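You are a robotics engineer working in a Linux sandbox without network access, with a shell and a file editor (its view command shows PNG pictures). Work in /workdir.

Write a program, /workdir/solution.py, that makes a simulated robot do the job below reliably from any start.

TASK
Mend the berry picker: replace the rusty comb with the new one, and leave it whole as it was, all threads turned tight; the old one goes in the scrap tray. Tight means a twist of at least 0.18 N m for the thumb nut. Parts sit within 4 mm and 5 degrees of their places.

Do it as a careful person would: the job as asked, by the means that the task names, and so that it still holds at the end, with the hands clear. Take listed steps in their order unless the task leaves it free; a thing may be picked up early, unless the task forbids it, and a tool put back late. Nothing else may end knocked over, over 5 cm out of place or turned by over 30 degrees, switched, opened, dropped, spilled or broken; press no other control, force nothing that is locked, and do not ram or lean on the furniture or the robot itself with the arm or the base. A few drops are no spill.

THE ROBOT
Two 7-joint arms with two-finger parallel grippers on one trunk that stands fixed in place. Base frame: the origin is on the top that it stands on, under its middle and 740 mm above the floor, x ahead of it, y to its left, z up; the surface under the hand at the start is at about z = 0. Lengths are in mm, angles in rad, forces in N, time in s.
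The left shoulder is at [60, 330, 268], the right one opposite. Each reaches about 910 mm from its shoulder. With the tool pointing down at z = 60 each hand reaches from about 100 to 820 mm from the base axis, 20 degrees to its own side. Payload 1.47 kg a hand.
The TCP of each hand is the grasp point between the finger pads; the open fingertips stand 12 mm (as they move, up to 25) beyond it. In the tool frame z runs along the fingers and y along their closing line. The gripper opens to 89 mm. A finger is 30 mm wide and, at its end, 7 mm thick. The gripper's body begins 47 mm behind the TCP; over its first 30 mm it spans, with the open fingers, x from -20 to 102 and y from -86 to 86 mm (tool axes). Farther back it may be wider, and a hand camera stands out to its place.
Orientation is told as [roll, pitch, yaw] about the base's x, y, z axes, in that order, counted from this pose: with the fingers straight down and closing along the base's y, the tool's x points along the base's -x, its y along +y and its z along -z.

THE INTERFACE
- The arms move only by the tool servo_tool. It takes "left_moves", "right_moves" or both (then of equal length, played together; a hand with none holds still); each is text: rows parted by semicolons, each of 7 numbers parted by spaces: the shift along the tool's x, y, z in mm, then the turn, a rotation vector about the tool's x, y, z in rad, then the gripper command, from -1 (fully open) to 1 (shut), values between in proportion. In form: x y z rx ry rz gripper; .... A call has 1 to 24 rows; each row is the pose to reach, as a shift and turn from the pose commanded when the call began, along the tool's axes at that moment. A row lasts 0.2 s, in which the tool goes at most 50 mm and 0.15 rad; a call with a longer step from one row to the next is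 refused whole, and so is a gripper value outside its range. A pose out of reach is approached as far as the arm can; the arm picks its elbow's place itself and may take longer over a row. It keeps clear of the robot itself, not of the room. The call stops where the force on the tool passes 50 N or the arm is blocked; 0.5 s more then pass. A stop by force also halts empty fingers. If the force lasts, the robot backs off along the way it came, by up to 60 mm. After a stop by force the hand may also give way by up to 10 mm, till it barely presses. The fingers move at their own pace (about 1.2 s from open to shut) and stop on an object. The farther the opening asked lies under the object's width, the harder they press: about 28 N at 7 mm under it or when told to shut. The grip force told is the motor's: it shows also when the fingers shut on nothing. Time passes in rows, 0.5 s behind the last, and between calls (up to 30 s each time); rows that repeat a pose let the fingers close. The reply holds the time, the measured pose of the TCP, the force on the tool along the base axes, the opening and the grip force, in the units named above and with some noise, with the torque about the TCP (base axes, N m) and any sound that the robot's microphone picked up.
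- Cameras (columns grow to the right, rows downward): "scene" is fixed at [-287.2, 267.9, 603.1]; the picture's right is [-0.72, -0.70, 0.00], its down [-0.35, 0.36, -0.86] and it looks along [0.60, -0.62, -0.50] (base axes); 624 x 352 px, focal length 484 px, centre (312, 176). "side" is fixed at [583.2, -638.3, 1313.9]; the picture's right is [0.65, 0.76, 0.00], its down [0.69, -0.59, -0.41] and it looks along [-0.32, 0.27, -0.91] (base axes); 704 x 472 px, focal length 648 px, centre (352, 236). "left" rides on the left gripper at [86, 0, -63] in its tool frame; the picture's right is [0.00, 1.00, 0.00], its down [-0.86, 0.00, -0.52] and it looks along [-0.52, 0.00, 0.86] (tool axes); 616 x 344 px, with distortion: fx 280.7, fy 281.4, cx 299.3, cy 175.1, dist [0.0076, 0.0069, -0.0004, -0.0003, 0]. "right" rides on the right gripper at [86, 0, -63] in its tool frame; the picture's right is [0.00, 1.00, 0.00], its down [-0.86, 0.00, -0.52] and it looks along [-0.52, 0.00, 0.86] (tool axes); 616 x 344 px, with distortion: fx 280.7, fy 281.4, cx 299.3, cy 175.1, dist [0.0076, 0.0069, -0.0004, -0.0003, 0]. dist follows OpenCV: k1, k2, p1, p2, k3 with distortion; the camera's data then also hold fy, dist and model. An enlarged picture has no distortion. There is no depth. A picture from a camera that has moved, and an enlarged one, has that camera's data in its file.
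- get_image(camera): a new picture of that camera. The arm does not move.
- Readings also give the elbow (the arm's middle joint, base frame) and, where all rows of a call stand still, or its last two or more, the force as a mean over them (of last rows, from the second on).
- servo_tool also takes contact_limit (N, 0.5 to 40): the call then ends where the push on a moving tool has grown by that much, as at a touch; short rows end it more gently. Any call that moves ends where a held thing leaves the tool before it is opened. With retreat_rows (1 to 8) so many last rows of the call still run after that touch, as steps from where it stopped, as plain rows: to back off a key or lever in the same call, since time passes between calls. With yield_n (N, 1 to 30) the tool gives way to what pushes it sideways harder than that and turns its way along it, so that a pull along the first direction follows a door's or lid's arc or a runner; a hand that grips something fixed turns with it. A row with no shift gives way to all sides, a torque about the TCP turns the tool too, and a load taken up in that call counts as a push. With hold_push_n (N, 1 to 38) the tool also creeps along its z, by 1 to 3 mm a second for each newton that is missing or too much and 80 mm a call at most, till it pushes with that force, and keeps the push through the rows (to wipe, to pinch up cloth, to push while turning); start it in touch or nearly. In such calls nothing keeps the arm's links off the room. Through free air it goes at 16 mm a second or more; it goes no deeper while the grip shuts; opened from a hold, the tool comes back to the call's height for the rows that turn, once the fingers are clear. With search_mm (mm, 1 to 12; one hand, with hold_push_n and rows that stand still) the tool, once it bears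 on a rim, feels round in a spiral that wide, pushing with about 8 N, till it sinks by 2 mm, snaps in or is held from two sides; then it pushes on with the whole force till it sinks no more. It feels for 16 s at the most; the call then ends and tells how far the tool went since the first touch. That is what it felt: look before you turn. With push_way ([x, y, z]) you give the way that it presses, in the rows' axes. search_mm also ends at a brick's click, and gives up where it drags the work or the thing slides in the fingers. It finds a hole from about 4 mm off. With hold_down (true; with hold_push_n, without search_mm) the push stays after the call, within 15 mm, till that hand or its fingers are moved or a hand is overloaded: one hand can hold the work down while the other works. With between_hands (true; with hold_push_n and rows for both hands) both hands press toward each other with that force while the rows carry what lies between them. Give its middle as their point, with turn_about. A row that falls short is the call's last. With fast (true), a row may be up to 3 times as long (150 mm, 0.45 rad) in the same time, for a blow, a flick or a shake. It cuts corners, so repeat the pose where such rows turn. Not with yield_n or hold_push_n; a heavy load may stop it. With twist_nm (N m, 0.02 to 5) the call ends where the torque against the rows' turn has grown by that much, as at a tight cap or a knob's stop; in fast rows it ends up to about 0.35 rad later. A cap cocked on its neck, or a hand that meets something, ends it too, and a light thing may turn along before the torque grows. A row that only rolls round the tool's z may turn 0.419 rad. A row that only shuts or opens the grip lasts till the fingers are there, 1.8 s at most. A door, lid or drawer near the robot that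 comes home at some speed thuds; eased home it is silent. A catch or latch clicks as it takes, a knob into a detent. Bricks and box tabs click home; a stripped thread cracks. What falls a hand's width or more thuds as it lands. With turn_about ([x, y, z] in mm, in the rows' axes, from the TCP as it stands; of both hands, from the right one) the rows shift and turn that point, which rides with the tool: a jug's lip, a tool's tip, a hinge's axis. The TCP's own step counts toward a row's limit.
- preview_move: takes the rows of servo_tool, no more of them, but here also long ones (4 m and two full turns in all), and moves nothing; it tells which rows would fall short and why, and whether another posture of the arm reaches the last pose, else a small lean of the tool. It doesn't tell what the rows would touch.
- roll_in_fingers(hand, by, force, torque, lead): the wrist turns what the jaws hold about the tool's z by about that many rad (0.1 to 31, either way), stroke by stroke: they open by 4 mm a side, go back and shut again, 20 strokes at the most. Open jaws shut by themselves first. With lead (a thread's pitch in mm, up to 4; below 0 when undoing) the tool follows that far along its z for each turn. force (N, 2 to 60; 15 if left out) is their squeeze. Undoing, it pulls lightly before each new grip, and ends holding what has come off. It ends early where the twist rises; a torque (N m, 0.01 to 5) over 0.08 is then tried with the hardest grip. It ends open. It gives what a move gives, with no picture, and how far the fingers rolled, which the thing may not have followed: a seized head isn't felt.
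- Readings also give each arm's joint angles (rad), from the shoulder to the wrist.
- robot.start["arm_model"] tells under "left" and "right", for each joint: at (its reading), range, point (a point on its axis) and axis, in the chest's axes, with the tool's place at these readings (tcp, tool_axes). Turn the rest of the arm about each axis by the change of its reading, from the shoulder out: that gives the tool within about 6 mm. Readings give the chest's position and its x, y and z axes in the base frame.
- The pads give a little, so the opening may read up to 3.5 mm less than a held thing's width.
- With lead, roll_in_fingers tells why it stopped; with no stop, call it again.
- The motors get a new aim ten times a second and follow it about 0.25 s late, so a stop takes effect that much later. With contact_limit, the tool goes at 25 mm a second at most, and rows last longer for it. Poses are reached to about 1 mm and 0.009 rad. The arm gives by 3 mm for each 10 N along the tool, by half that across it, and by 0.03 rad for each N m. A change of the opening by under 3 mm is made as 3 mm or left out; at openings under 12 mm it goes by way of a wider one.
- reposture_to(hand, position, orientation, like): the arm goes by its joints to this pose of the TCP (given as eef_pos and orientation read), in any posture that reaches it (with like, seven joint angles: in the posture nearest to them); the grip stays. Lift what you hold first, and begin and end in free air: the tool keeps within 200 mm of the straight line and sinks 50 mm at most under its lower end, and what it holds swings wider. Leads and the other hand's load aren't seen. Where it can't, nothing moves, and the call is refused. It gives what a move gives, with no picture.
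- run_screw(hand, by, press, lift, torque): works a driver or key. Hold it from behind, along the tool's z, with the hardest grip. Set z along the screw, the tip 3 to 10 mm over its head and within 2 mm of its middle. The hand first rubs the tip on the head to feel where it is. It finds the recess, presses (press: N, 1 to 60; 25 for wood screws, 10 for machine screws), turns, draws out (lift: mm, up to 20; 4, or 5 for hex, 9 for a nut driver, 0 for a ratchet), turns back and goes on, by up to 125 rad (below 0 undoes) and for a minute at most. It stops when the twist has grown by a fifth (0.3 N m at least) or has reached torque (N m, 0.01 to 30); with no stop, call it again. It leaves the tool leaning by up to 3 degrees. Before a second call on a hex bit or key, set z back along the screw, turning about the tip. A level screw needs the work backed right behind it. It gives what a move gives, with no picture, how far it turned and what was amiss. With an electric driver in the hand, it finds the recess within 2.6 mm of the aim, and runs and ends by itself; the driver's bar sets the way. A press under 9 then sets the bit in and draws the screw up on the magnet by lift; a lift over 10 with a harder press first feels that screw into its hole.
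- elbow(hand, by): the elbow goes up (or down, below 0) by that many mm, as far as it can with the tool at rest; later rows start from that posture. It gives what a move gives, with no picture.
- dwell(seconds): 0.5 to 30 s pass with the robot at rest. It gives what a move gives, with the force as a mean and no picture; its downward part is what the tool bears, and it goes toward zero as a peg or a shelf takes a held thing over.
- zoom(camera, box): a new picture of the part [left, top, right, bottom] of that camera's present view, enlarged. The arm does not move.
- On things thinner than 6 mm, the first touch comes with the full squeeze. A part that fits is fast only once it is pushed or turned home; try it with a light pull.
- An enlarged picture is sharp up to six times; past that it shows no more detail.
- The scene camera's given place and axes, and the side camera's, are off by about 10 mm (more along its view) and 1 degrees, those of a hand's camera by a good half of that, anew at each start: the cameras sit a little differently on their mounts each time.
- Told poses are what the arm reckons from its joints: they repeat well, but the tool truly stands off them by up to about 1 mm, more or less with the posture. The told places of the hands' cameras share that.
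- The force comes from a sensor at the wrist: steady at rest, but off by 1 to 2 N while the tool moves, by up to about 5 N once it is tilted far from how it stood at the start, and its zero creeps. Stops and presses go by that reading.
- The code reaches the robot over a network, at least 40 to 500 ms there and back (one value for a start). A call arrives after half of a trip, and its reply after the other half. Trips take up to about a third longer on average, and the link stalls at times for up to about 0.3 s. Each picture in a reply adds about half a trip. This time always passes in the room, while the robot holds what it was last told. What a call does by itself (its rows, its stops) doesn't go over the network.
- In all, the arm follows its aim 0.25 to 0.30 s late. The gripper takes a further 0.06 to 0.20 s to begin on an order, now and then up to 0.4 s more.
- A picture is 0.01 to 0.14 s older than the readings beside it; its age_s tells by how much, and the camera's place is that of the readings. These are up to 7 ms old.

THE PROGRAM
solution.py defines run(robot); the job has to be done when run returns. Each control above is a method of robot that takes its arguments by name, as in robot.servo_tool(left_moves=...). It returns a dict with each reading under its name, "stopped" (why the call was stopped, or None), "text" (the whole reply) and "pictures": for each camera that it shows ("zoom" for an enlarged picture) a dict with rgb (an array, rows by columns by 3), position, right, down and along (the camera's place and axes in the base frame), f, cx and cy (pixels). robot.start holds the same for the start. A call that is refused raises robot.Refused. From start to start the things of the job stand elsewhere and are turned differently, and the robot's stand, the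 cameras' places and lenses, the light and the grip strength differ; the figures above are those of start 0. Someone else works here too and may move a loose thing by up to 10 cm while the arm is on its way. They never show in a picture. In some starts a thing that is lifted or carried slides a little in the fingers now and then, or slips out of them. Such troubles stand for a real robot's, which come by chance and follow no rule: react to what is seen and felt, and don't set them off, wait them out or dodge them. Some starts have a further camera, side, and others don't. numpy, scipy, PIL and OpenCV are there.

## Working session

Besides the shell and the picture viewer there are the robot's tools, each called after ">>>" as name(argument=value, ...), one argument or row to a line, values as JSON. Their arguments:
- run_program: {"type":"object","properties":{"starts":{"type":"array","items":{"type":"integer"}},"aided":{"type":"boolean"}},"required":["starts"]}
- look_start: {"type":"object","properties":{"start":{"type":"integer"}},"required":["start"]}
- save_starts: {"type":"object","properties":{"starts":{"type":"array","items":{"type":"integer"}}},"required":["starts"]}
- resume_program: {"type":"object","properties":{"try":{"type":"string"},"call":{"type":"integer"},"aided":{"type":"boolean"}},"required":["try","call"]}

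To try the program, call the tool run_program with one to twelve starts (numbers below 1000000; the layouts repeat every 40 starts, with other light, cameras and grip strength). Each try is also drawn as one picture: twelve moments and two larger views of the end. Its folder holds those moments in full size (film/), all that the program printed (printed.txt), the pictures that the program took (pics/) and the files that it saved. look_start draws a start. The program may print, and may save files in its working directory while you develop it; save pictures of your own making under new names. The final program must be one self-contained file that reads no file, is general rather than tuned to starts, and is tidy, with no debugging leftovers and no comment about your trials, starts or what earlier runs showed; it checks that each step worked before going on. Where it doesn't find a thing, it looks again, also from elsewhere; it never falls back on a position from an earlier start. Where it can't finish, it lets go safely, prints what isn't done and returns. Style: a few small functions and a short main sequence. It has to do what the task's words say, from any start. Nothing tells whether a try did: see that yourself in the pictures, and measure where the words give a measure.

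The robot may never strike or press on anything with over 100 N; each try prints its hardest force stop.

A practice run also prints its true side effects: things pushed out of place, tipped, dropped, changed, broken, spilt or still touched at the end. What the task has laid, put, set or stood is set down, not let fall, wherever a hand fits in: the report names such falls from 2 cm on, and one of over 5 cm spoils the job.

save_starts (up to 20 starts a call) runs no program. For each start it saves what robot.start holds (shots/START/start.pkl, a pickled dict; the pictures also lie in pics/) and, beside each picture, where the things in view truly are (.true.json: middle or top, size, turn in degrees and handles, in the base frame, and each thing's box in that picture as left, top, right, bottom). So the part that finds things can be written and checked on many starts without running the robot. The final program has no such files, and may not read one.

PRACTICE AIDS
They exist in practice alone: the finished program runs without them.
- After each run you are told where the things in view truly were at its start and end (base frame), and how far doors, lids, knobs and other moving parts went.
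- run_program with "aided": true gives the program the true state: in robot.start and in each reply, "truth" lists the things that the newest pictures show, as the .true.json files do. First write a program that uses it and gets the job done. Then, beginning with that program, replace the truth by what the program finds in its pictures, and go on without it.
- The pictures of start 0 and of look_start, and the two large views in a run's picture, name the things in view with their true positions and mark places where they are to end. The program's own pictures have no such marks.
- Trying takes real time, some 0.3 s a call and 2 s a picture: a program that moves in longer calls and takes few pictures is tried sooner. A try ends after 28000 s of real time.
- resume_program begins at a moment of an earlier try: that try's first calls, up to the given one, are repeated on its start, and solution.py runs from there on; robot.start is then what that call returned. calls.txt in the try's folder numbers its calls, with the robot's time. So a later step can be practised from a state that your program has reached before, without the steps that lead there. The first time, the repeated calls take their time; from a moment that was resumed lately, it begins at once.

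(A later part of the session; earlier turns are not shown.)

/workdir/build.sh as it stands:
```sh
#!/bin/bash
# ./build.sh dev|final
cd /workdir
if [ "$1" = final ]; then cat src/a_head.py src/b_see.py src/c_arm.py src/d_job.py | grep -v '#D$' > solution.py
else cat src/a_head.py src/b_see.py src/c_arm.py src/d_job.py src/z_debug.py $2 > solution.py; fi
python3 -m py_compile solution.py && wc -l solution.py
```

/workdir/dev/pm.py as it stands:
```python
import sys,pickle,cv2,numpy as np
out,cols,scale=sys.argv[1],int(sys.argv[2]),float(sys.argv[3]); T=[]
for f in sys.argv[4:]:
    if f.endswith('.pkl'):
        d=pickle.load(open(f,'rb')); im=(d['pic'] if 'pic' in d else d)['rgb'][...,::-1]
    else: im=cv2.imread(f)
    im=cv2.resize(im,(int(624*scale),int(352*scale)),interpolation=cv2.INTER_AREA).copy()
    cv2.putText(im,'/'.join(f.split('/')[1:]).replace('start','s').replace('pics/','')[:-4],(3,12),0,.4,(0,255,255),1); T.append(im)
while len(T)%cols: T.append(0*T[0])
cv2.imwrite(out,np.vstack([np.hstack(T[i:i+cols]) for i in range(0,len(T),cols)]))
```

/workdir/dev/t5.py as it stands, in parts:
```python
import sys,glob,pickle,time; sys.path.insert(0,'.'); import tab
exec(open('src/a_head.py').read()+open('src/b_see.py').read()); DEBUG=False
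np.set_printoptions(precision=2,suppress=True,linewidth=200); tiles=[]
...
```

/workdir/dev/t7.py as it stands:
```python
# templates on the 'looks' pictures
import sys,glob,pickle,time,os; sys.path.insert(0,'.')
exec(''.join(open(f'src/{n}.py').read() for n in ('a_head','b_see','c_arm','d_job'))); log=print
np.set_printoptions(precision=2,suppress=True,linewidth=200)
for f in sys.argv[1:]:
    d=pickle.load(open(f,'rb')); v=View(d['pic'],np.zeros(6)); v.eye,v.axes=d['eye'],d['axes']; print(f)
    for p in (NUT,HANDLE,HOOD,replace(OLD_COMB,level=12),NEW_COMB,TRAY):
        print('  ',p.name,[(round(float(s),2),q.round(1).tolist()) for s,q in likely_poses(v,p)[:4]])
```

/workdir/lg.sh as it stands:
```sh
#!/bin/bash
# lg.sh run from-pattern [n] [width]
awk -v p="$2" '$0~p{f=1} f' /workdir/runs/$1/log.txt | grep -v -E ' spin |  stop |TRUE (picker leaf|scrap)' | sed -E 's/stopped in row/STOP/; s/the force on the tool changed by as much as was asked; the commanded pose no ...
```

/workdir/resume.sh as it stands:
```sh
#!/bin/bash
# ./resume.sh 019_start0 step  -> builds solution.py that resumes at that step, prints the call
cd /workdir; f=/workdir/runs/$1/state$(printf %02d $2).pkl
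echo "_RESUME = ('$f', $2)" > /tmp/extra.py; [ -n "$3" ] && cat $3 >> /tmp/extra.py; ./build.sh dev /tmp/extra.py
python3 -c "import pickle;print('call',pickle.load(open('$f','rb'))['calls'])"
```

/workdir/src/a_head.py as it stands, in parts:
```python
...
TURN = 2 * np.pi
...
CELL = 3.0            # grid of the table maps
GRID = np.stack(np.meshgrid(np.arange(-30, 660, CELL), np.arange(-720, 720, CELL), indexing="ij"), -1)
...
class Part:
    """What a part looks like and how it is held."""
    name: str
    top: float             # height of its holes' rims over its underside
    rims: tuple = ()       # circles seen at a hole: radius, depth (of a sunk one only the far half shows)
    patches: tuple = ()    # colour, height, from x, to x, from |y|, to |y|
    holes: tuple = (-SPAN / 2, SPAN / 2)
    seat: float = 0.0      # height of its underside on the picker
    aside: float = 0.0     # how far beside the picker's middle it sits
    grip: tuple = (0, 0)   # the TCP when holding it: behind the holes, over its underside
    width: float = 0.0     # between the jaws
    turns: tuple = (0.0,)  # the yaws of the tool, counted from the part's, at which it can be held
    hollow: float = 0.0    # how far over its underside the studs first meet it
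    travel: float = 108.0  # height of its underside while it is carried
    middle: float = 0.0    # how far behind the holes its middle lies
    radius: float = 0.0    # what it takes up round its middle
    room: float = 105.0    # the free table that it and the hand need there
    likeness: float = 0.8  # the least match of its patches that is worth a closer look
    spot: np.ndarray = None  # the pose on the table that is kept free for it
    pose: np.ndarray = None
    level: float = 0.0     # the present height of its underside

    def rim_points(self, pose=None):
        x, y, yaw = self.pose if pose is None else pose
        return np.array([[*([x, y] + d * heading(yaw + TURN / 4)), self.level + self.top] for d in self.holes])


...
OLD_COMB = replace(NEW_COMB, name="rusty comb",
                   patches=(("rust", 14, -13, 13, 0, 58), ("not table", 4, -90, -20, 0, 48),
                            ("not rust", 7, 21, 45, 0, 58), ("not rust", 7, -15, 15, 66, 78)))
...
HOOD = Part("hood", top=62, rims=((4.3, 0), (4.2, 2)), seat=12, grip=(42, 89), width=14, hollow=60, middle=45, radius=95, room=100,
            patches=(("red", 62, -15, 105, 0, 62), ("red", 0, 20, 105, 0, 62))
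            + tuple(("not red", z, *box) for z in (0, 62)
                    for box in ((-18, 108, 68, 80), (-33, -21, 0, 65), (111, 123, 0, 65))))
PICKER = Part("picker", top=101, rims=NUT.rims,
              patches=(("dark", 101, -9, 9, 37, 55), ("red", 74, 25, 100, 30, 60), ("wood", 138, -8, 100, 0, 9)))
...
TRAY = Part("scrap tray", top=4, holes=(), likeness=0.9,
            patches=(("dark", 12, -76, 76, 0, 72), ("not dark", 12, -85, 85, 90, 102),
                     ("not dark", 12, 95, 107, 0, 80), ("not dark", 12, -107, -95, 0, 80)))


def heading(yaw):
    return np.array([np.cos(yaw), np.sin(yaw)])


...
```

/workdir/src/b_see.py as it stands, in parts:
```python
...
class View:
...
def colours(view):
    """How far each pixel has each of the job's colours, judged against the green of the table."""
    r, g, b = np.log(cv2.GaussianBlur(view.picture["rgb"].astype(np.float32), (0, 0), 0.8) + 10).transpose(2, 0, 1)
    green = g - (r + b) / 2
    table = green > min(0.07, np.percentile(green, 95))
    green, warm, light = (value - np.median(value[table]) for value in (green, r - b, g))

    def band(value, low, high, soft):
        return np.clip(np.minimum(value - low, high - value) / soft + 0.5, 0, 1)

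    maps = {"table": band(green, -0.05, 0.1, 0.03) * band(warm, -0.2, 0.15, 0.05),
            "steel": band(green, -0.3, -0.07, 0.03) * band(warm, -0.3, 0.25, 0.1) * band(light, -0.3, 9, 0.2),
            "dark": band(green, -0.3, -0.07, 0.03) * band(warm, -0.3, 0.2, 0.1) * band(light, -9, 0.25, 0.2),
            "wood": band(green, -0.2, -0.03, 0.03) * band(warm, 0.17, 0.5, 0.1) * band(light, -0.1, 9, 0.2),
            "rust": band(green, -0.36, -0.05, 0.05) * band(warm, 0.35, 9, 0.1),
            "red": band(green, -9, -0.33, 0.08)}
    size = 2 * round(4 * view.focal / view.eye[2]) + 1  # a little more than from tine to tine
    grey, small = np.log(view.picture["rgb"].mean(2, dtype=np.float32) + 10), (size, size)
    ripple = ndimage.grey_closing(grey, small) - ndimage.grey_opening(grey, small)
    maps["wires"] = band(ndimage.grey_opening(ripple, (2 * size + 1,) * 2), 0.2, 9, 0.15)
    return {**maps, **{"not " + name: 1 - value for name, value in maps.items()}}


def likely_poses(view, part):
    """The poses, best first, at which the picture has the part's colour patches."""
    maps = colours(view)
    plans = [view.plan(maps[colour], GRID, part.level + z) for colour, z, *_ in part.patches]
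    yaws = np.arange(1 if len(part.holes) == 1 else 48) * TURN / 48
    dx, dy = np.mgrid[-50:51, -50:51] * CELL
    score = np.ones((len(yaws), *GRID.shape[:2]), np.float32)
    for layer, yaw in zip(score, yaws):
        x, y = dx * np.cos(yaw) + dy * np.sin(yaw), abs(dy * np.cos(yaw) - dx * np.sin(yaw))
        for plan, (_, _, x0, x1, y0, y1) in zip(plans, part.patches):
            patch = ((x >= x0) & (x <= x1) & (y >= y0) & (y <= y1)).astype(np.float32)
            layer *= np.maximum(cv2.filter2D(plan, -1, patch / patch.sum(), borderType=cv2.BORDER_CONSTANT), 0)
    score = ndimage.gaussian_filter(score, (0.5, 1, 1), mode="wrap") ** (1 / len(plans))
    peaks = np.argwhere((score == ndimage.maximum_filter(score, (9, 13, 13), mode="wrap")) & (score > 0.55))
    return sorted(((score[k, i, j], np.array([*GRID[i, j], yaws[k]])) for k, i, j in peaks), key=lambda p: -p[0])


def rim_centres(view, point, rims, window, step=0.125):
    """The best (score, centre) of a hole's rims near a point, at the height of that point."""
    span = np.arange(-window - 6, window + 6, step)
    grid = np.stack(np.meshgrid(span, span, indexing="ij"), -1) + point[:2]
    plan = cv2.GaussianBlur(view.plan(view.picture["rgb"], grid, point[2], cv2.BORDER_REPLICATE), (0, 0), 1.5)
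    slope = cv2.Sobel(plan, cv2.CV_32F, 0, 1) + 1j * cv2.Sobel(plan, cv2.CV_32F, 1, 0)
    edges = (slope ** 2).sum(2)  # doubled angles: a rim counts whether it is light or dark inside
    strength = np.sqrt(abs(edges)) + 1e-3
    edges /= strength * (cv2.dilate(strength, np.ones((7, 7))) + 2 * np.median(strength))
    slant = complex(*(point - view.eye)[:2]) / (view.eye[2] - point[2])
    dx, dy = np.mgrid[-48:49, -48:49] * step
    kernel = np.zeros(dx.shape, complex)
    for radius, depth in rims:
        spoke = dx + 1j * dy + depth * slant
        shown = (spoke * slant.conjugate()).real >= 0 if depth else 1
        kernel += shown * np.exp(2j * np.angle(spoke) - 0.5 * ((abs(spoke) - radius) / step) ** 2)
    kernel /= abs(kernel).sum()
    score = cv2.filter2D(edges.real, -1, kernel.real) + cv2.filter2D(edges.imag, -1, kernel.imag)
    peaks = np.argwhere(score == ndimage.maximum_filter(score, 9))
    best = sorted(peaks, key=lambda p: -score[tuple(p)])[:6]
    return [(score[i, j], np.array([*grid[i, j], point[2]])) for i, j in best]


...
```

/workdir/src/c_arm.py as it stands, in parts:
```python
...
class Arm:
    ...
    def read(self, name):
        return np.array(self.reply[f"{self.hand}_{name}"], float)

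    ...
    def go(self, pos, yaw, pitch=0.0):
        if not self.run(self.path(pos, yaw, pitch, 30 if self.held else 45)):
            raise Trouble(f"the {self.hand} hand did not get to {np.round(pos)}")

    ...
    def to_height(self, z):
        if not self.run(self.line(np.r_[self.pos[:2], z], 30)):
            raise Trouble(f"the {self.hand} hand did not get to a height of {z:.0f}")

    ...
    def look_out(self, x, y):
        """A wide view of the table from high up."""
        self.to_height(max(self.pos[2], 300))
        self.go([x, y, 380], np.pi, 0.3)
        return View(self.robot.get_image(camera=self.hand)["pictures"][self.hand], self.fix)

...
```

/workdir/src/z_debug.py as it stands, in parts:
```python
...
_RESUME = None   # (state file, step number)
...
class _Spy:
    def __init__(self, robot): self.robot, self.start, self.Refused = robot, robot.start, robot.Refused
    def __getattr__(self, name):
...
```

```bash
cd /workdir && python3 - <<'E'
p='src/b_see.py'; s=open(p).read()
s=s.replace('''            "rust": band(green, -0.36, -0.05, 0.05) * band(warm, 0.35, 9, 0.1),
''','''            "rust": band(green, -0.33, -0.16, 0.04) * band(warm, 0.5, 9, 0.1),
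            "brown": band(green, -0.3, -0.05, 0.04) * band(warm, 0.1, 9, 0.1) * band(light, -9, 0.1, 0.2),
''')
a=s.index("def likely_poses"); b=s.index("def rim_centres")
s=s[:a]+'''def likely_poses(view, part):
    """The poses, best first, at which the picture has the part's colour patches."""
    maps, boxes = colours(view), []
    for colour, heights, x0, x1, y0, y1 in part.patches:
        plans = [view.plan(maps[colour], GRID, part.level + z) for z in np.atleast_1d(heights)]
        plan = np.max(plans, 0) if colour.startswith("not") else np.min(plans, 0)
        boxes += [(plan, x0, x1, y0, y1), (plan, x0, x1, -y1, -y0)] if y0 else [(plan, x0, x1, -y1, y1)]
    yaws = np.arange(1 if len(part.holes) == 1 else 48) * TURN / 48
    dx, dy = np.mgrid[-50:51, -50:51] * CELL
    score = np.ones((len(yaws), *GRID.shape[:2]), np.float32)
    for layer, yaw in zip(score, yaws):
        x, y = dx * np.cos(yaw) + dy * np.sin(yaw), dy * np.cos(yaw) - dx * np.sin(yaw)
        for plan, x0, x1, y0, y1 in boxes:
            patch = ((x >= x0) & (x <= x1) & (y >= y0) & (y <= y1)).astype(np.float32)
            layer *= np.maximum(cv2.filter2D(plan, -1, patch / patch.sum(), borderType=cv2.BORDER_CONSTANT), 0)
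    score = ndimage.gaussian_filter(score, (0.5, 1, 1), mode="wrap") ** (1 / len(boxes))
    peaks = np.argwhere((score == ndimage.maximum_filter(score, (9, 13, 13), mode="wrap")) & (score > 0.55))
    return sorted(((score[k, i, j], np.array([*GRID[i, j], yaws[k]])) for k, i, j in peaks), key=lambda p: -p[0])


'''+s[b:]
open(p,'w').write(s)
p='src/a_head.py'; s=open(p).read()
a=s.index('            patches=(("red", 62'); b=s.index('PICKER = ')
s=s[:a]+'''            patches=(("red", (0, 62), -13, 102, 0, 61), ("not red", (0, 62), -16, 105, 67, 79),
                     ("not red", (0, 62), -31, -19, 0, 64), ("not red", (0, 62), 108, 120, 0, 64)))
'''+s[b:]
a=s.index('                   patches=(("rust"'); b=s.index('NUT = ')
s=s[:a]+'''                   patches=(("rust", 14, -13, 13, 0, 58), ("rust", 14, -13, 13, 30, 58), ("brown", 4, -90, -20, 0, 48),
                            ("not rust", 7, 21, 33, 0, 58), ("not rust", 7, -15, 15, 66, 78)))
'''+s[b:]
a=s.index('            patches=(("dark", 12'); b=s.index('\n\ndef heading')
s=s[:a]+'''            patches=(("dark", 12, -76, 76, 0, 72), ("not dark", 12, -85, 85, 90, 102),
                     ("not dark", 12, 95, 107, 0, 80), ("not dark", 12, -107, -95, 0, 80)))
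'''+s[b:]
s=s.replace("colour, height, from x","colour, height(s), from x")
open(p,'w').write(s)
E
time python3 dev/t7.py runs/019_start0/z0{179,185}.pkl runs/019_start1/z0{189,195}.pkl; cat dev/t5.py | head -30
```

```text
runs/019_start0/z0179.pkl
   thumb nut [(0.98, [363.0, 228.0, 0.0]), (0.98, [303.0, 189.0, 0.0]), (0.88, [24.0, 39.0, 0.0]), (0.85, [462.0, -162.0, 0.0])]
   handle [(0.92, [360.0, 72.0, 0.7]), (0.78, [231.0, -135.0, 1.0]), (0.76, [402.0, 138.0, 5.4]), (0.75, [234.0, -54.0, 5.1])]
   hood [(0.96, [243.0, 114.0, 3.4]), (0.95, [156.0, 90.0, 0.3]), (0.92, [189.0, 144.0, 5.0]), (0.92, [213.0, 60.0, 1.8])]
   rusty comb [(0.79, [174.0, -96.0, 6.2]), (0.66, [168.0, -93.0, 3.0])]
   new comb [(0.96, [348.0, -285.0, 0.0]), (0.8, [309.0, -237.0, 1.4]), (0.73, [264.0, -288.0, 3.3])]
   scrap tray [(0.98, [219.0, -543.0, 0.3]), (0.98, [219.0, -543.0, 3.4]), (0.96, [219.0, -543.0, 1.8]), (0.96, [219.0, -543.0, 5.0])]
runs/019_start0/z0185.pkl
   thumb nut [(0.98, [303.0, 186.0, 0.0]), (0.98, [360.0, 225.0, 0.0]), (0.86, [471.0, -192.0, 0.0]), (0.82, [96.0, -273.0, 0.0])]
   handle [(0.92, [363.0, 66.0, 0.8]), (0.86, [510.0, 129.0, 3.1]), (0.85, [381.0, 69.0, 2.2]), (0.76, [510.0, 222.0, 3.1])]
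   hood [(0.96, [213.0, 51.0, 1.8]), (0.96, [186.0, 132.0, 5.1]), (0.95, [246.0, 105.0, 3.4]), (0.95, [159.0, 84.0, 0.3])]
   rusty comb [(0.92, [171.0, -99.0, 0.0]), (0.73, [156.0, -99.0, 3.1]), (0.72, [162.0, 333.0, 0.9]), (0.68, [132.0, 318.0, 4.3])]
   new comb [(0.71, [306.0, -225.0, 1.3]), (0.6, [102.0, -102.0, 0.4]), (0.57, [114.0, -129.0, 6.0])]
   scrap tray [(0.74, [126.0, 525.0, 0.8]), (0.74, [126.0, 525.0, 3.9]), (0.74, [117.0, 528.0, 2.4]), (0.74, [117.0, 528.0, 5.5])]
runs/019_start1/z0189.pkl
   thumb nut [(0.98, [381.0, -258.0, 0.0]), (0.97, [336.0, -312.0, 0.0]), (0.87, [21.0, -30.0, 0.0]), (0.84, [504.0, 228.0, 0.0])]
   handle [(0.91, [354.0, -99.0, 5.5]), (0.79, [393.0, -168.0, 0.8]), (0.75, [282.0, 198.0, 1.6]), (0.75, [354.0, -99.0, 2.4])]
   hood [(0.94, [306.0, 78.0, 5.9]), (0.93, [390.0, 42.0, 2.7]), (0.93, [363.0, 102.0, 4.3]), (0.93, [330.0, 18.0, 1.2])]
   rusty comb [(0.93, [222.0, 252.0, 0.0]), (0.72, [210.0, 246.0, 3.4])]
   new comb [(0.87, [183.0, 108.0, 1.4]), (0.81, [225.0, 99.0, 0.9]), (0.75, [162.0, 72.0, 2.7]), (0.7, [165.0, 15.0, 3.5])]
   scrap tray [(0.98, [186.0, -147.0, 0.1]), (0.98, [186.0, -147.0, 3.3]), (0.97, [183.0, -147.0, 1.7]), (0.97, [183.0, -147.0, 4.8])]
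runs/019_start1/z0195.pkl
   thumb nut [(0.98, [333.0, -309.0, 0.0]), (0.97, [381.0, -255.0, 0.0]), (0.79, [123.0, -306.0, 0.0]), (0.78, [60.0, -192.0, 0.0])]
   handle [(0.95, [357.0, -93.0, 5.5]), (0.84, [375.0, -99.0, 3.9]), (0.77, [372.0, -99.0, 0.8]), (0.74, [366.0, -126.0, 1.4])]
   hood [(0.91, [306.0, 84.0, 5.9]), (0.91, [387.0, 48.0, 2.7]), (0.87, [330.0, 24.0, 1.2]), (0.87, [363.0, 108.0, 4.3])]
   rusty comb []
   new comb [(0.79, [180.0, 117.0, 1.4]), (0.74, [135.0, 78.0, 3.0]), (0.73, [228.0, 66.0, 0.0]), (0.72, [210.0, 111.0, 0.9])]
   scrap tray [(0.93, [186.0, -141.0, 0.1]), (0.93, [186.0, -141.0, 3.3]), (0.93, [186.0, -141.0, 1.7]), (0.93, [186.0, -141.0, 4.8])]
import sys,glob,pickle,time; sys.path.insert(0,'.'); import tab
exec(open('src/a_head.py').read()+open('src/b_see.py').read()); DEBUG=False
np.set_printoptions(precision=2,suppress=True,linewidth=200); tiles=[]
for d in sorted(glob.glob('runs/017_*'))[2:8]:
    T={t['name']:t for t in tab.truth(int(d[14:]))}
    def tp(n,off):
        c=T[n]; y=np.radians(c['yaw'])+np.pi/2; return np.array([*(np.array(c['centre'][:2])+off*heading(y)),y])
    L=lambda f: pickle.load(open(f'{d}/{f}.pkl','rb'))['pic']
    g=PICKER.rim_points(tp('picker sole',-45)); fix=np.zeros(7)
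    for it in range(2):
        S=[]
        for k in range(6):
            V=View(L(f'cal{k}'),fix); h=holes_in(V,PICKER,g,18)
            if h is not None: S.append((V.picture,V.pixels(h)))
        fix,nuts=calibration(S,g)
    true=tp('new comb',42.5)
    for V,pts,rs in [(View(L('comb_zoom'),fix),NEW_COMB.rim_points(true),np.arange(3.4,4.5,.1)),(View(L('cal5'),fix),nuts,np.arange(2.9,3.6,.1)),(View(L('cal1'),fix),nuts,np.arange(2.9,3.6,.1))]:
      for p in pts:
        R=[rim_centres(V,p,((r,0),),4)[0] for r in rs]; print(d[14:],np.array([s for s,_ in R]),rs[np.argmax([s for s,_ in R])].round(2))
        c=max(R,key=lambda a:a[0])[1]; span=np.arange(-7,7,.07); grid=np.stack(np.meshgrid(span,span,indexing='ij'),-1)+c[:2]
        im=V.plan(V.picture['rgb'],grid,c[2]); tiles.append((im*200/im.max()).astype(np.uint8))
cv2.imwrite('/tmp/m.png',np.vstack([np.hstack(tiles[i:i+6]) for i in range(0,len(tiles),6)])[...,::-1])
real	0m34.706s
user	0m34.430s
sys	0m0.500s
```

```bash
cd /workdir && python3 - <<'E'
p='src/c_arm.py'; s=open(p).read()
s=s.replace("""        self.to_height(max(self.pos[2], 300))
        self.go([x, y, 380], np.pi, 0.3)""","""        self.to_height(max(self.pos[2], 300))
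        self.grip = self.grip if self.held else -1.0
        self.go([x, y, 380], np.pi, 0.3)""")
open(p,'w').write(s)
E
./resume.sh 019_start0 9
```

```text
882 solution.py
call 347
```

>>> resume_program(
  try="019_start0",
  call=347,
  aided=true,
)

```text
start 0: the program ran to its end; ended at 702 s after 0 calls; force stops 0; side effects: none; picture: runs/020_start0/film.png
truly, at the start (base frame, mm): new comb middle [307.0, -287.0, 7.0], turned -89.0 degrees; picker hood middle [215.0, -100.0, 51.0], turned -90.0 degrees; picker handle middle [217.0, -100.0, 106.0], turned -90.0 degrees; thumb nut middle [170.0, -54.0, 92.0], turned -90.0 degrees; thumb nut middle [170.0, -146.0, 92.0], turned -90.0 degrees; rusty comb middle [128.0, -100.0, 19.0], turned -90.0 degrees; scrap tray top [222.0, -539.0, 4.0], turned -76.0 degrees; picker leaflet middle [541.0, -199.0, 133.0], turned -86.0 degrees; berry punnet middle [570.0, 200.0, 35.0], turned -90.0 degrees; scrap tray middle [222.0, -539.0, 11.0], turned -76.0 degrees; picker sole middle [215.0, -100.0, 49.0], turned -90.0 degrees; berry punnet middle [570.0, -700.0, 35.0], turned -90.0 degrees
truly, at the end (base frame, mm): new comb middle [128.0, -100.0, 19.0], turned -90.0 degrees; picker hood middle [214.0, -99.0, 51.0], turned -90.0 degrees; picker handle middle [397.0, 99.0, 32.0], turned -49.0 degrees; thumb nut middle [360.0, 222.0, 9.0], turned 44.0 degrees; thumb nut middle [303.0, 185.0, 9.0], turned 69.0 degrees; rusty comb middle [215.0, -538.0, 11.0], turned -75.0 degrees; scrap tray top [222.0, -539.0, 4.0], turned -76.0 degrees; picker sole middle [214.0, -99.0, 49.0], turned -90.0 degrees; picker leaflet middle [541.0, -199.0, 133.0], turned -86.0 degrees
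^^^^^^^^
  File "solution.py", line 789, in run
    arms = arm, other = sorted((Arm(robot, "left"), Arm(robot, "right")), key=lambda a: abs(a.pos[1]))
                                ~~~^^^^^^^^^^^^^^^
  File "solution.py", line 238, in __init__
    self.first = (self.pos, self.rot, robot.start["pictures"][hand])
                                      ~~~~~~~~~~~~~~~~~~~~~~~^^^^^^
KeyError: 'left'
```

```bash
cd /workdir && python3 - <<'E'
p='src/z_debug.py'; s=open(p).read()
s=s.replace("self.robot, self.start, self.Refused = robot, robot.start, robot.Refused","\n        self.robot, self.start, self.Refused = robot, dict(robot.start), robot.Refused\n        if _RESUME: self.start['pictures'] = dict(left=None, right=None); _S['calls'] = _pickle.load(open(_RESUME[0], 'rb'))['calls']")
open(p,'w').write(s)
E
./resume.sh 019_start0 9
```

```text
884 solution.py
call 347
```

>>> resume_program(
  try="019_start0",
  call=347,
  aided=true,
)

```text
start 0: the program ran to its end; ended at 1290 s after 253 calls; force stops 0; side effects: none; picture: runs/021_start0/film.png
truly, at the start (base frame, mm): new comb middle [307.0, -287.0, 7.0], turned -89.0 degrees; picker hood middle [215.0, -100.0, 51.0], turned -90.0 degrees; picker handle middle [217.0, -100.0, 106.0], turned -90.0 degrees; thumb nut middle [170.0, -54.0, 92.0], turned -90.0 degrees; thumb nut middle [170.0, -146.0, 92.0], turned -90.0 degrees; rusty comb middle [128.0, -100.0, 19.0], turned -90.0 degrees; scrap tray top [222.0, -539.0, 4.0], turned -76.0 degrees; picker leaflet middle [541.0, -199.0, 133.0], turned -86.0 degrees; berry punnet middle [570.0, 200.0, 35.0], turned -90.0 degrees; scrap tray middle [222.0, -539.0, 11.0], turned -76.0 degrees; picker sole middle [215.0, -100.0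, 49.0], turned -90.0 degrees; berry punnet middle [570.0, -700.0, 35.0], turned -90.0 degrees
truly, at the end (base frame, mm): new comb middle [128.0, -101.0, 19.0], turned -90.0 degrees; picker hood middle [214.0, -99.0, 51.0], turned -90.0 degrees; picker handle middle [215.0, -99.0, 106.0], turned -90.0 degrees; thumb nut middle [170.0, -54.0, 92.0], turned -35.0 degrees; thumb nut middle [169.0, -146.0, 92.0], turned -36.0 degrees; rusty comb middle [215.0, -538.0, 11.0], turned -75.0 degrees; scrap tray top [222.0, -539.0, 4.0], turned -76.0 degrees; picker sole middle [214.0, -101.0, 49.0], turned -90.0 degrees; picker leaflet middle [542.0, -199.0, 133.0], turned -86.0 degrees
```

```bash
cd /workdir; ./lg.sh 021_start0 '== 9' 190 150 | grep -v -E 'TRUE|exact|holes thumb|holes handle'; grep -c spin runs/021_start0/log.txt; grep -E 'spin False| roll' runs/021_start0/log.txt | cut -c1-420
```

```text
 349 704.2 == 9 handle on
 350 704.2 way handle 0.0 0
 354 707.0 holes studs 0.62 [[0.61 0.32] [0.62 0.25]] [[0.12 -0.12] [0.0 -0.12]] 92.0
 355 707.0 way handle 0.0 0
 375 733.8 feel 72.0 True [383.5 89.1 71.1] [0.0 0.002 0.717] F[-0.1 0.5 -0.3] T[-0.07 -0.03 0.01] w37.6 g0.0 
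 376 735.5 grasp handle [383.6 89.0 71.4] [-0.002 0.0 0.717] F[-0.1 0.3 -0.2] T[0.01 -0.1 0.02] w22.0 g27.7 
 381 739.9 in hand handle [[-0.58 1.64 -0.28] [-0.92 1.64 -0.28]] [383.0 88.7 179.7] [0.0 0.002 0.717] F[-0.3 0.5 -1.0] T[-0.07 -0.05 0.0] w22.0 g27.6
 383 744.4 TROUBLE the left hand did not get to [199. -99. 180.] [278.9 -44.5 179.6] [0.005 -0.005 0.251] F[0.0 0.6 -0.4] T[-0.09 -0.02 0.0] w0.0 g22.
 387 749.0 on studs handle [(0.67 [280.32 184.41 1.18]) (0.64 [109.32 58.41 3.28]) (0.63 [124.32 82.41 4.06])]
 388 749.0 way handle 0.0 0
 392 756.8 holes studs 0.62 [[0.62 0.31] [0.62 0.25]] [[-0.25 -0.12] [-0.12 -0.12]] 92.0
 393 756.8 way handle 0.0 0
 403 773.1 lookout handle [(0.8 [321.0 -18.0 0.0]) (0.79 [336.0 -30.0 1.7]) (0.76 [510.0 255.0 3.14]) (0.75 [510.0 201.0 3.14])]
 406 780.2 lookout handle [(0.84 [318.0 -21.0 0.0]) (0.83 [339.0 -48.0 1.7]) (0.76 [510.0 243.0 3.14]) (0.76 [510.0 210.0 3.14])]
 407 780.2 way handle 0.0 0
 426 812.2 feel 72.0 True [350.1 -22.7 72.6] [-0.002 0.004 0.017] F[-0.1 0.5 -0.4] T[-0.07 -0.02 0.01] w37.6 g0.1 
 427 814.1 grasp handle [350.1 -22.7 72.7] [-0.003 0.002 0.017] F[-0.2 0.4 0.0] T[-0.05 -0.06 0.03] w22.0 g27.9 
 432 818.4 in hand handle [[-0.13 1.22 0.88] [-0.37 1.22 0.88]] [349.9 -23.2 179.6] [-0.002 0.004 0.017] F[-0.1 0.4 -1.3] T[-0.06 -0.02 0.01] w22.0 g2
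 437 824.2 in hand handle [[-0.01 0.26 0.35] [-0.02 0.26 0.35]] [199.3 -98.8 181.3] [0.002 -0.002 -0.002] F[-0.2 0.3 -1.2] T[-0.04 -0.04 0.01] w22.0 g
 441 831.3 feel 164.7 True [199.3 -99.0 164.2] [0.002 -0.002 -0.002] F[-0.1 0.6 -1.0] T[-0.1 -0.02 0.0] w22.0 g28.0 
 442 832.6 feel 157.2 True [199.5 -98.9 157.1] [0.002 0.0 -0.002] F[-0.3 0.5 -0.9] T[-0.07 -0.05 0.01] w22.0 g27.9 
 444 837.2 feel 143.2 False [199.6 -99.8 146.9] [0.0 0.0 -0.002] F[-0.2 0.7 -0.1] T[-0.14 0.01 0.0] w22.0 g27.9 
 449 842.8 on studs handle [(0.93 [-1.49 -1.46 0.01]) (0.8 [1.51 -1.46 3.15]) (0.79 [28.51 -25.46 2.23])]
 449 842.8 == 10 nut on
 453 852.3 holes studs 0.45 [[0.44 0.31] [0.46 0.23]] [[0.0 0.25] [-0.25 0.38]] 92.12
 454 852.3 way thumb nut 1.88 0
 468 873.6 feel 28.0 True [302.8 187.1 28.2] [0.002 0.002 2.663] F[-0.1 0.3 -0.4] T[-0.03 -0.03 0.02] w43.2 g0.0 
 469 875.2 grasp thumb nut [302.7 187.1 28.2] [0.002 0.002 2.663] F[-0.2 0.4 -0.2] T[-0.05 -0.02 0.02] w28.8 g27.6 
 473 880.0 in hand thumb nut [[0.32 -1.01 -0.0]] [303.1 186.5 190.0] [0.002 0.003 2.663] F[0.1 0.5 -0.7] T[-0.07 0.0 0.01] w28.8 g28.1 
 477 887.1 in hand thumb nut [[-0.63 0.87 0.01]] [170.0 -143.7 189.9] [0.008 0.0 1.574] F[-0.1 0.6 -0.7] T[-0.08 -0.01 0.01] w28.8 g28.3 
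 483 896.3 feel 119.5 True [169.6 -143.6 118.3] [-0.001 0.003 1.565] F[0.0 -0.4 -2.4] T[-0.03 -0.05 0.0] w28.8 g27.3 
 484 897.8 feel 128.0 True [169.6 -143.5 127.7] [-0.003 0.007 1.567] F[-0.4 0.5 -0.6] T[-0.06 -0.07 0.0] w28.8 g27.9 
 486 902.3 feel 114.0 False [169.3 -144.3 118.1] [-0.002 0.005 1.566] F[0.0 0.6 -0.2] T[-0.09 -0.02 0.01] w28.8 g27.8 
 491 909.9 on studs thumb nut [(0.95 [130.74 278.23 0.0]) (0.93 [361.74 62.23 0.0]) (0.89 [7.74 -0.77 0.0])]
 491 909.9 == 11 tighten
 501 927.0 feel 118.0 True [169.5 -144.1 118.2] [-0.002 -0.004 2.195] F[-0.1 0.5 -0.4] T[-0.07 -0.04 0.0] w37.6 g0.1 
 502 928.8 grasp thumb nut [169.4 -144.4 118.3] [0.0 -0.002 2.195] F[-0.9 0.1 -0.1] T[-0.09 -0.06 -0.01] w27.5 g27.6 
 517 1041.5 roll [169.6 -143.5 111.9] [-0.002 0.005 1.417] F[-0.3 0.9 -0.7] T[-0.13 -0.05 0.0] w43.2 g0.0 fingers rolled: 0.332 | strokes: 2 | stopped
 521 1061.7 roll [170.4 -144.0 112.2] [-0.002 0.007 1.365] F[-0.2 0.8 -0.5] T[-0.12 -0.05 0.02] w43.2 g0.0 fingers rolled: 0.471 | strokes: 2 | stoppe
 523 1064.5 == 12 nut on
 527 1067.1 holes studs 0.61 [[0.78 0.4] [0.47 0.24]] [[0.38 -0.88] [-0.25 -0.75]] 92.13
 528 1067.1 way thumb nut 1.26 0
 542 1089.9 feel 28.0 True [361.0 223.7 27.8] [0.002 0.0 2.228] F[-0.2 0.9 -0.6] T[-0.13 -0.05 0.0] w43.2 g0.1 
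 543 1091.8 grasp thumb nut [360.9 223.8 27.9] [0.002 0.002 2.228] F[-0.1 1.0 -0.3] T[-0.15 -0.04 0.01] w28.8 g28.1 
 547 1096.7 in hand thumb nut [[-1.21 -1.09 -0.0]] [360.9 222.9 189.6] [0.002 0.002 2.228] F[-0.2 1.1 -0.6] T[-0.15 -0.04 0.0] w28.8 g27.7 
 551 1103.5 in hand thumb nut [[0.75 1.25 -0.0]] [167.7 -52.7 189.4] [0.0 -0.003 1.574] F[-0.2 0.9 -0.7] T[-0.14 -0.05 0.0] w28.8 g28.1 
 555 1110.4 feel 119.5 True [169.4 -52.6 119.6] [0.0 -0.003 1.574] F[-0.2 0.9 -0.8] T[-0.13 -0.05 0.01] w28.8 g27.9 
 556 1111.9 feel 128.0 True [169.2 -52.3 128.2] [-0.002 -0.003 1.574] F[-0.1 0.9 -0.9] T[-0.13 -0.02 0.01] w28.8 g28.0 
 558 1116.2 feel 114.0 False [169.9 -52.8 117.9] [0.003 -0.003 1.574] F[0.6 1.1 -0.2] T[-0.16 0.06 0.01] w28.8 g27.6 
 563 1123.9 on studs thumb nut [(0.93 [-1.23 -91.96 -0.0]) (0.91 [361.77 -31.96 -0.0]) (0.9 [7.77 1.04 -0.0])]
 563 1123.9 == 13 tighten
 575 1143.5 feel 118.0 True [169.7 -52.0 117.4] [0.002 0.0 2.208] F[-0.3 0.8 -0.7] T[-0.12 -0.05 0.01] w37.6 g0.1 
 576 1145.3 grasp thumb nut [169.6 -52.3 117.7] [0.004 0.002 2.208] F[-0.9 0.1 0.0] T[-0.16 -0.03 0.0] w28.1 g27.6 
 591 1261.8 roll [170.1 -51.4 112.0] [-0.002 -0.002 1.862] F[-0.3 0.9 -0.4] T[-0.12 -0.06 0.0] w43.9 g0.1 fingers rolled: 0.576 | strokes: 2 | stopped
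 595 1281.7 roll [170.2 -51.7 111.6] [-0.003 -0.003 1.566] F[-0.3 0.9 -0.3] T[-0.12 -0.06 -0.01] w43.6 g0.1 fingers rolled: 0.803 | strokes: 2
 597 1284.5 == 14 done
 600 1289.6 == end
22
 514 1024.8   spin False [169.9, -144.8, 111.8] [0.005, 0.002, 1.455] F[-0.2, 0.9, -0.5] T[-0.12, -0.05, 0.01] w36.0 g0.0 
 517 1041.5   roll [169.6, -143.5, 111.9] [-0.002, 0.005, 1.417] F[-0.3, 0.9, -0.7] T[-0.13, -0.05, 0.0] w43.2 g0.0 fingers rolled: 0.332 | strokes: 2 | stopped: the twist at the wrist rose to the torque asked for
 521 1061.7   roll [170.4, -144.0, 112.2] [-0.002, 0.007, 1.365] F[-0.2, 0.8, -0.5] T[-0.12, -0.05, 0.02] w43.2 g0.0 fingers rolled: 0.471 | strokes: 2 | stopped: the twist at the wrist rose to the torque asked for
 588 1242.9   spin False [170.1, -52.0, 111.2] [0.0, 0.002, 1.538] F[-0.4, 1.2, -0.5] T[-0.16, -0.07, -0.01] w36.0 g0.1 
 591 1261.8   roll [170.1, -51.4, 112.0] [-0.002, -0.002, 1.862] F[-0.3, 0.9, -0.4] T[-0.12, -0.06, 0.0] w43.9 g0.1 fingers rolled: 0.576 | strokes: 2 | stopped: the twist at the wrist rose to the torque asked for
 595 1281.7   roll [170.2, -51.7, 111.6] [-0.003, -0.003, 1.566] F[-0.3, 0.9, -0.3] T[-0.12, -0.06, -0.01] w43.6 g0.1 fingers rolled: 0.803 | strokes: 2
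```

View /workdir/runs/021_start0/film.png

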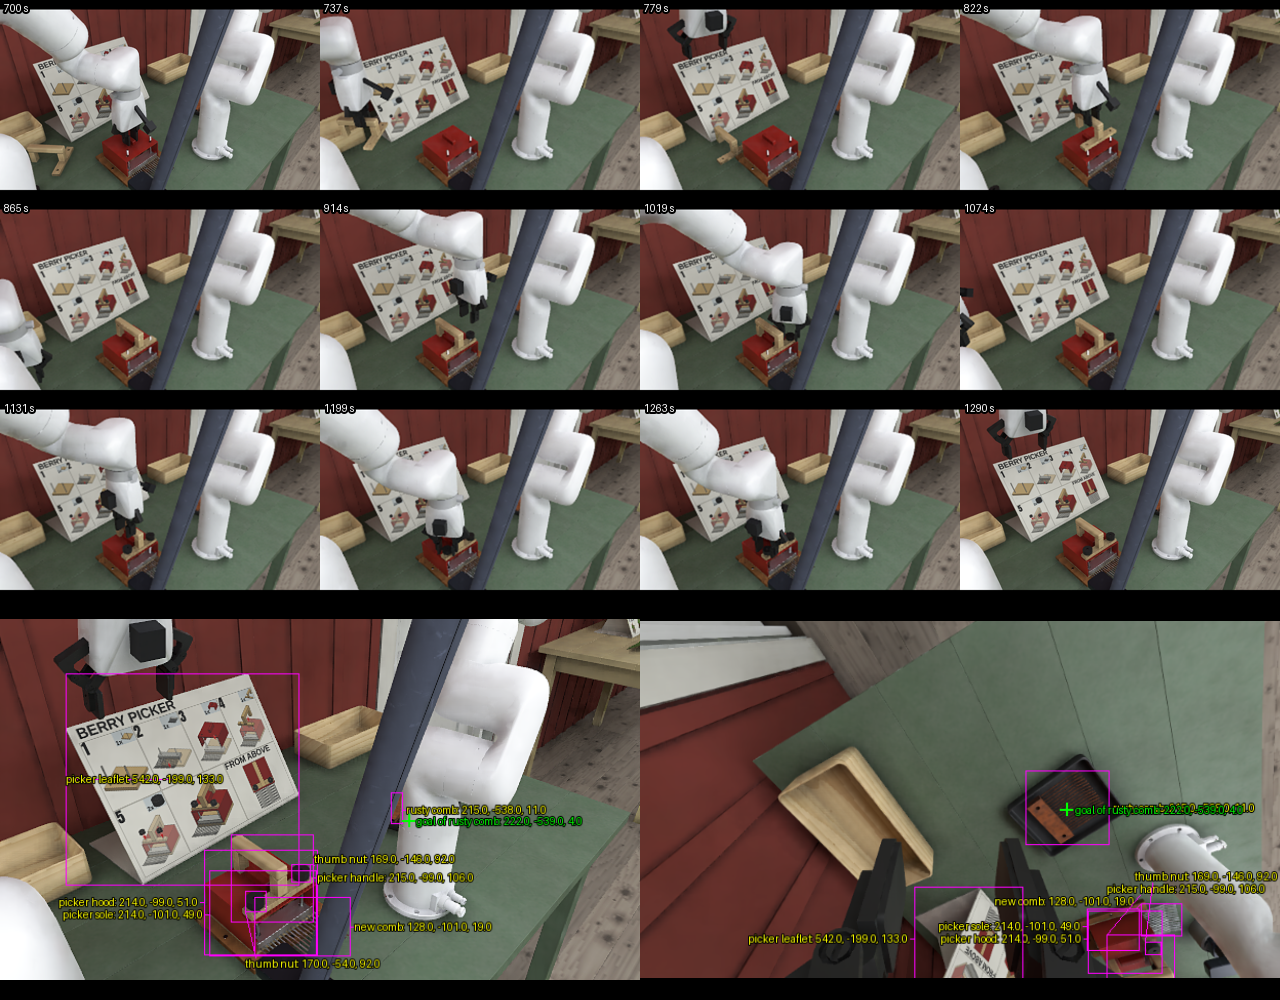

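```bash
cd /workdir && awk '$1>=376 && $1<=386' runs/021_start0/log.txt | cut -c1-480; grep -E 'TRUE (picker handle|picker leaf)' runs/021_start0/log.txt | sed -n '5,9p'; sed -n '378,384p' runs/021_start0/calls.txt | cut -c1-200; python3 dev/pm.py /tmp/m.png 2 1 runs/021_start0/z0387.pkl $(ls runs/021_start0/pics/*left.png | sed -n '2,4p')
```

```text
 376  735.5      TRUE picker handle (396.0, 99.0, 32.0) -49.0 0
 376  735.5   grasp handle [383.6, 89.0, 71.4] [-0.002, 0.0, 0.717] F[-0.1, 0.3, -0.2] T[0.01, -0.1, 0.02] w22.0 g27.7 
 377  737.2      TRUE picker handle (395.0, 100.0, 140.0) -49.0 0
 378  738.5      TRUE picker handle (396.0, 99.0, 140.0) -49.0 0
 381  739.9   holes handle 0.77 [[0.78, 0.25], [0.76, 0.28]] [[-0.5, 1.62], [-0.38, 2.0]] 92.2
 381  739.9   in hand handle [[-0.58, 1.64, -0.28], [-0.92, 1.64, -0.28]] [383.0, 88.7, 179.7] [0.0, 0.002, 0.717] F[-0.3, 0.5, -1.0] T[-0.07, -0.05, 0.0] w22.0 g27.6 
 382  743.0      TRUE picker handle (366.0, -23.0, 35.0) -87.0 3
 382  743.0   stop left [278.7, -44.3, 179.1] [0.009, -0.007, 0.249] F[0.0, 0.7, -0.2] T[-0.1, -0.02, 0.01] w0.0 g22.3 stopped in row 7 (left hand): the held thing left the tool; the commanded pose is now the measured one
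 383  744.4      TRUE picker handle (367.0, -25.0, 32.0) -89.0 0
 383  744.4   TROUBLE the left hand did not get to [199. -99. 180.] [278.9, -44.5, 179.6] [0.005, -0.005, 0.251] F[0.0, 0.6, -0.4] T[-0.09, -0.02, 0.0] w0.0 g22.4 
 382  743.0      TRUE picker handle (366.0, -23.0, 35.0) -87.0 3
 383  744.4      TRUE picker handle (367.0, -25.0, 32.0) -89.0 0
 427  814.1      TRUE picker handle (367.0, -23.0, 32.0) -89.0 0
 428  815.7      TRUE picker handle (367.0, -23.0, 139.0) -89.0 0
 433  821.5      TRUE picker handle (216.0, -99.0, 141.0) -90.0 0
378 738.5 s dwell
379 739.9 s dwell
380 740.2 s zoom
381 740.7 s zoom
382 743.0 s servo_tool
383 744.4 s dwell
384 746.2 s servo_tool
```

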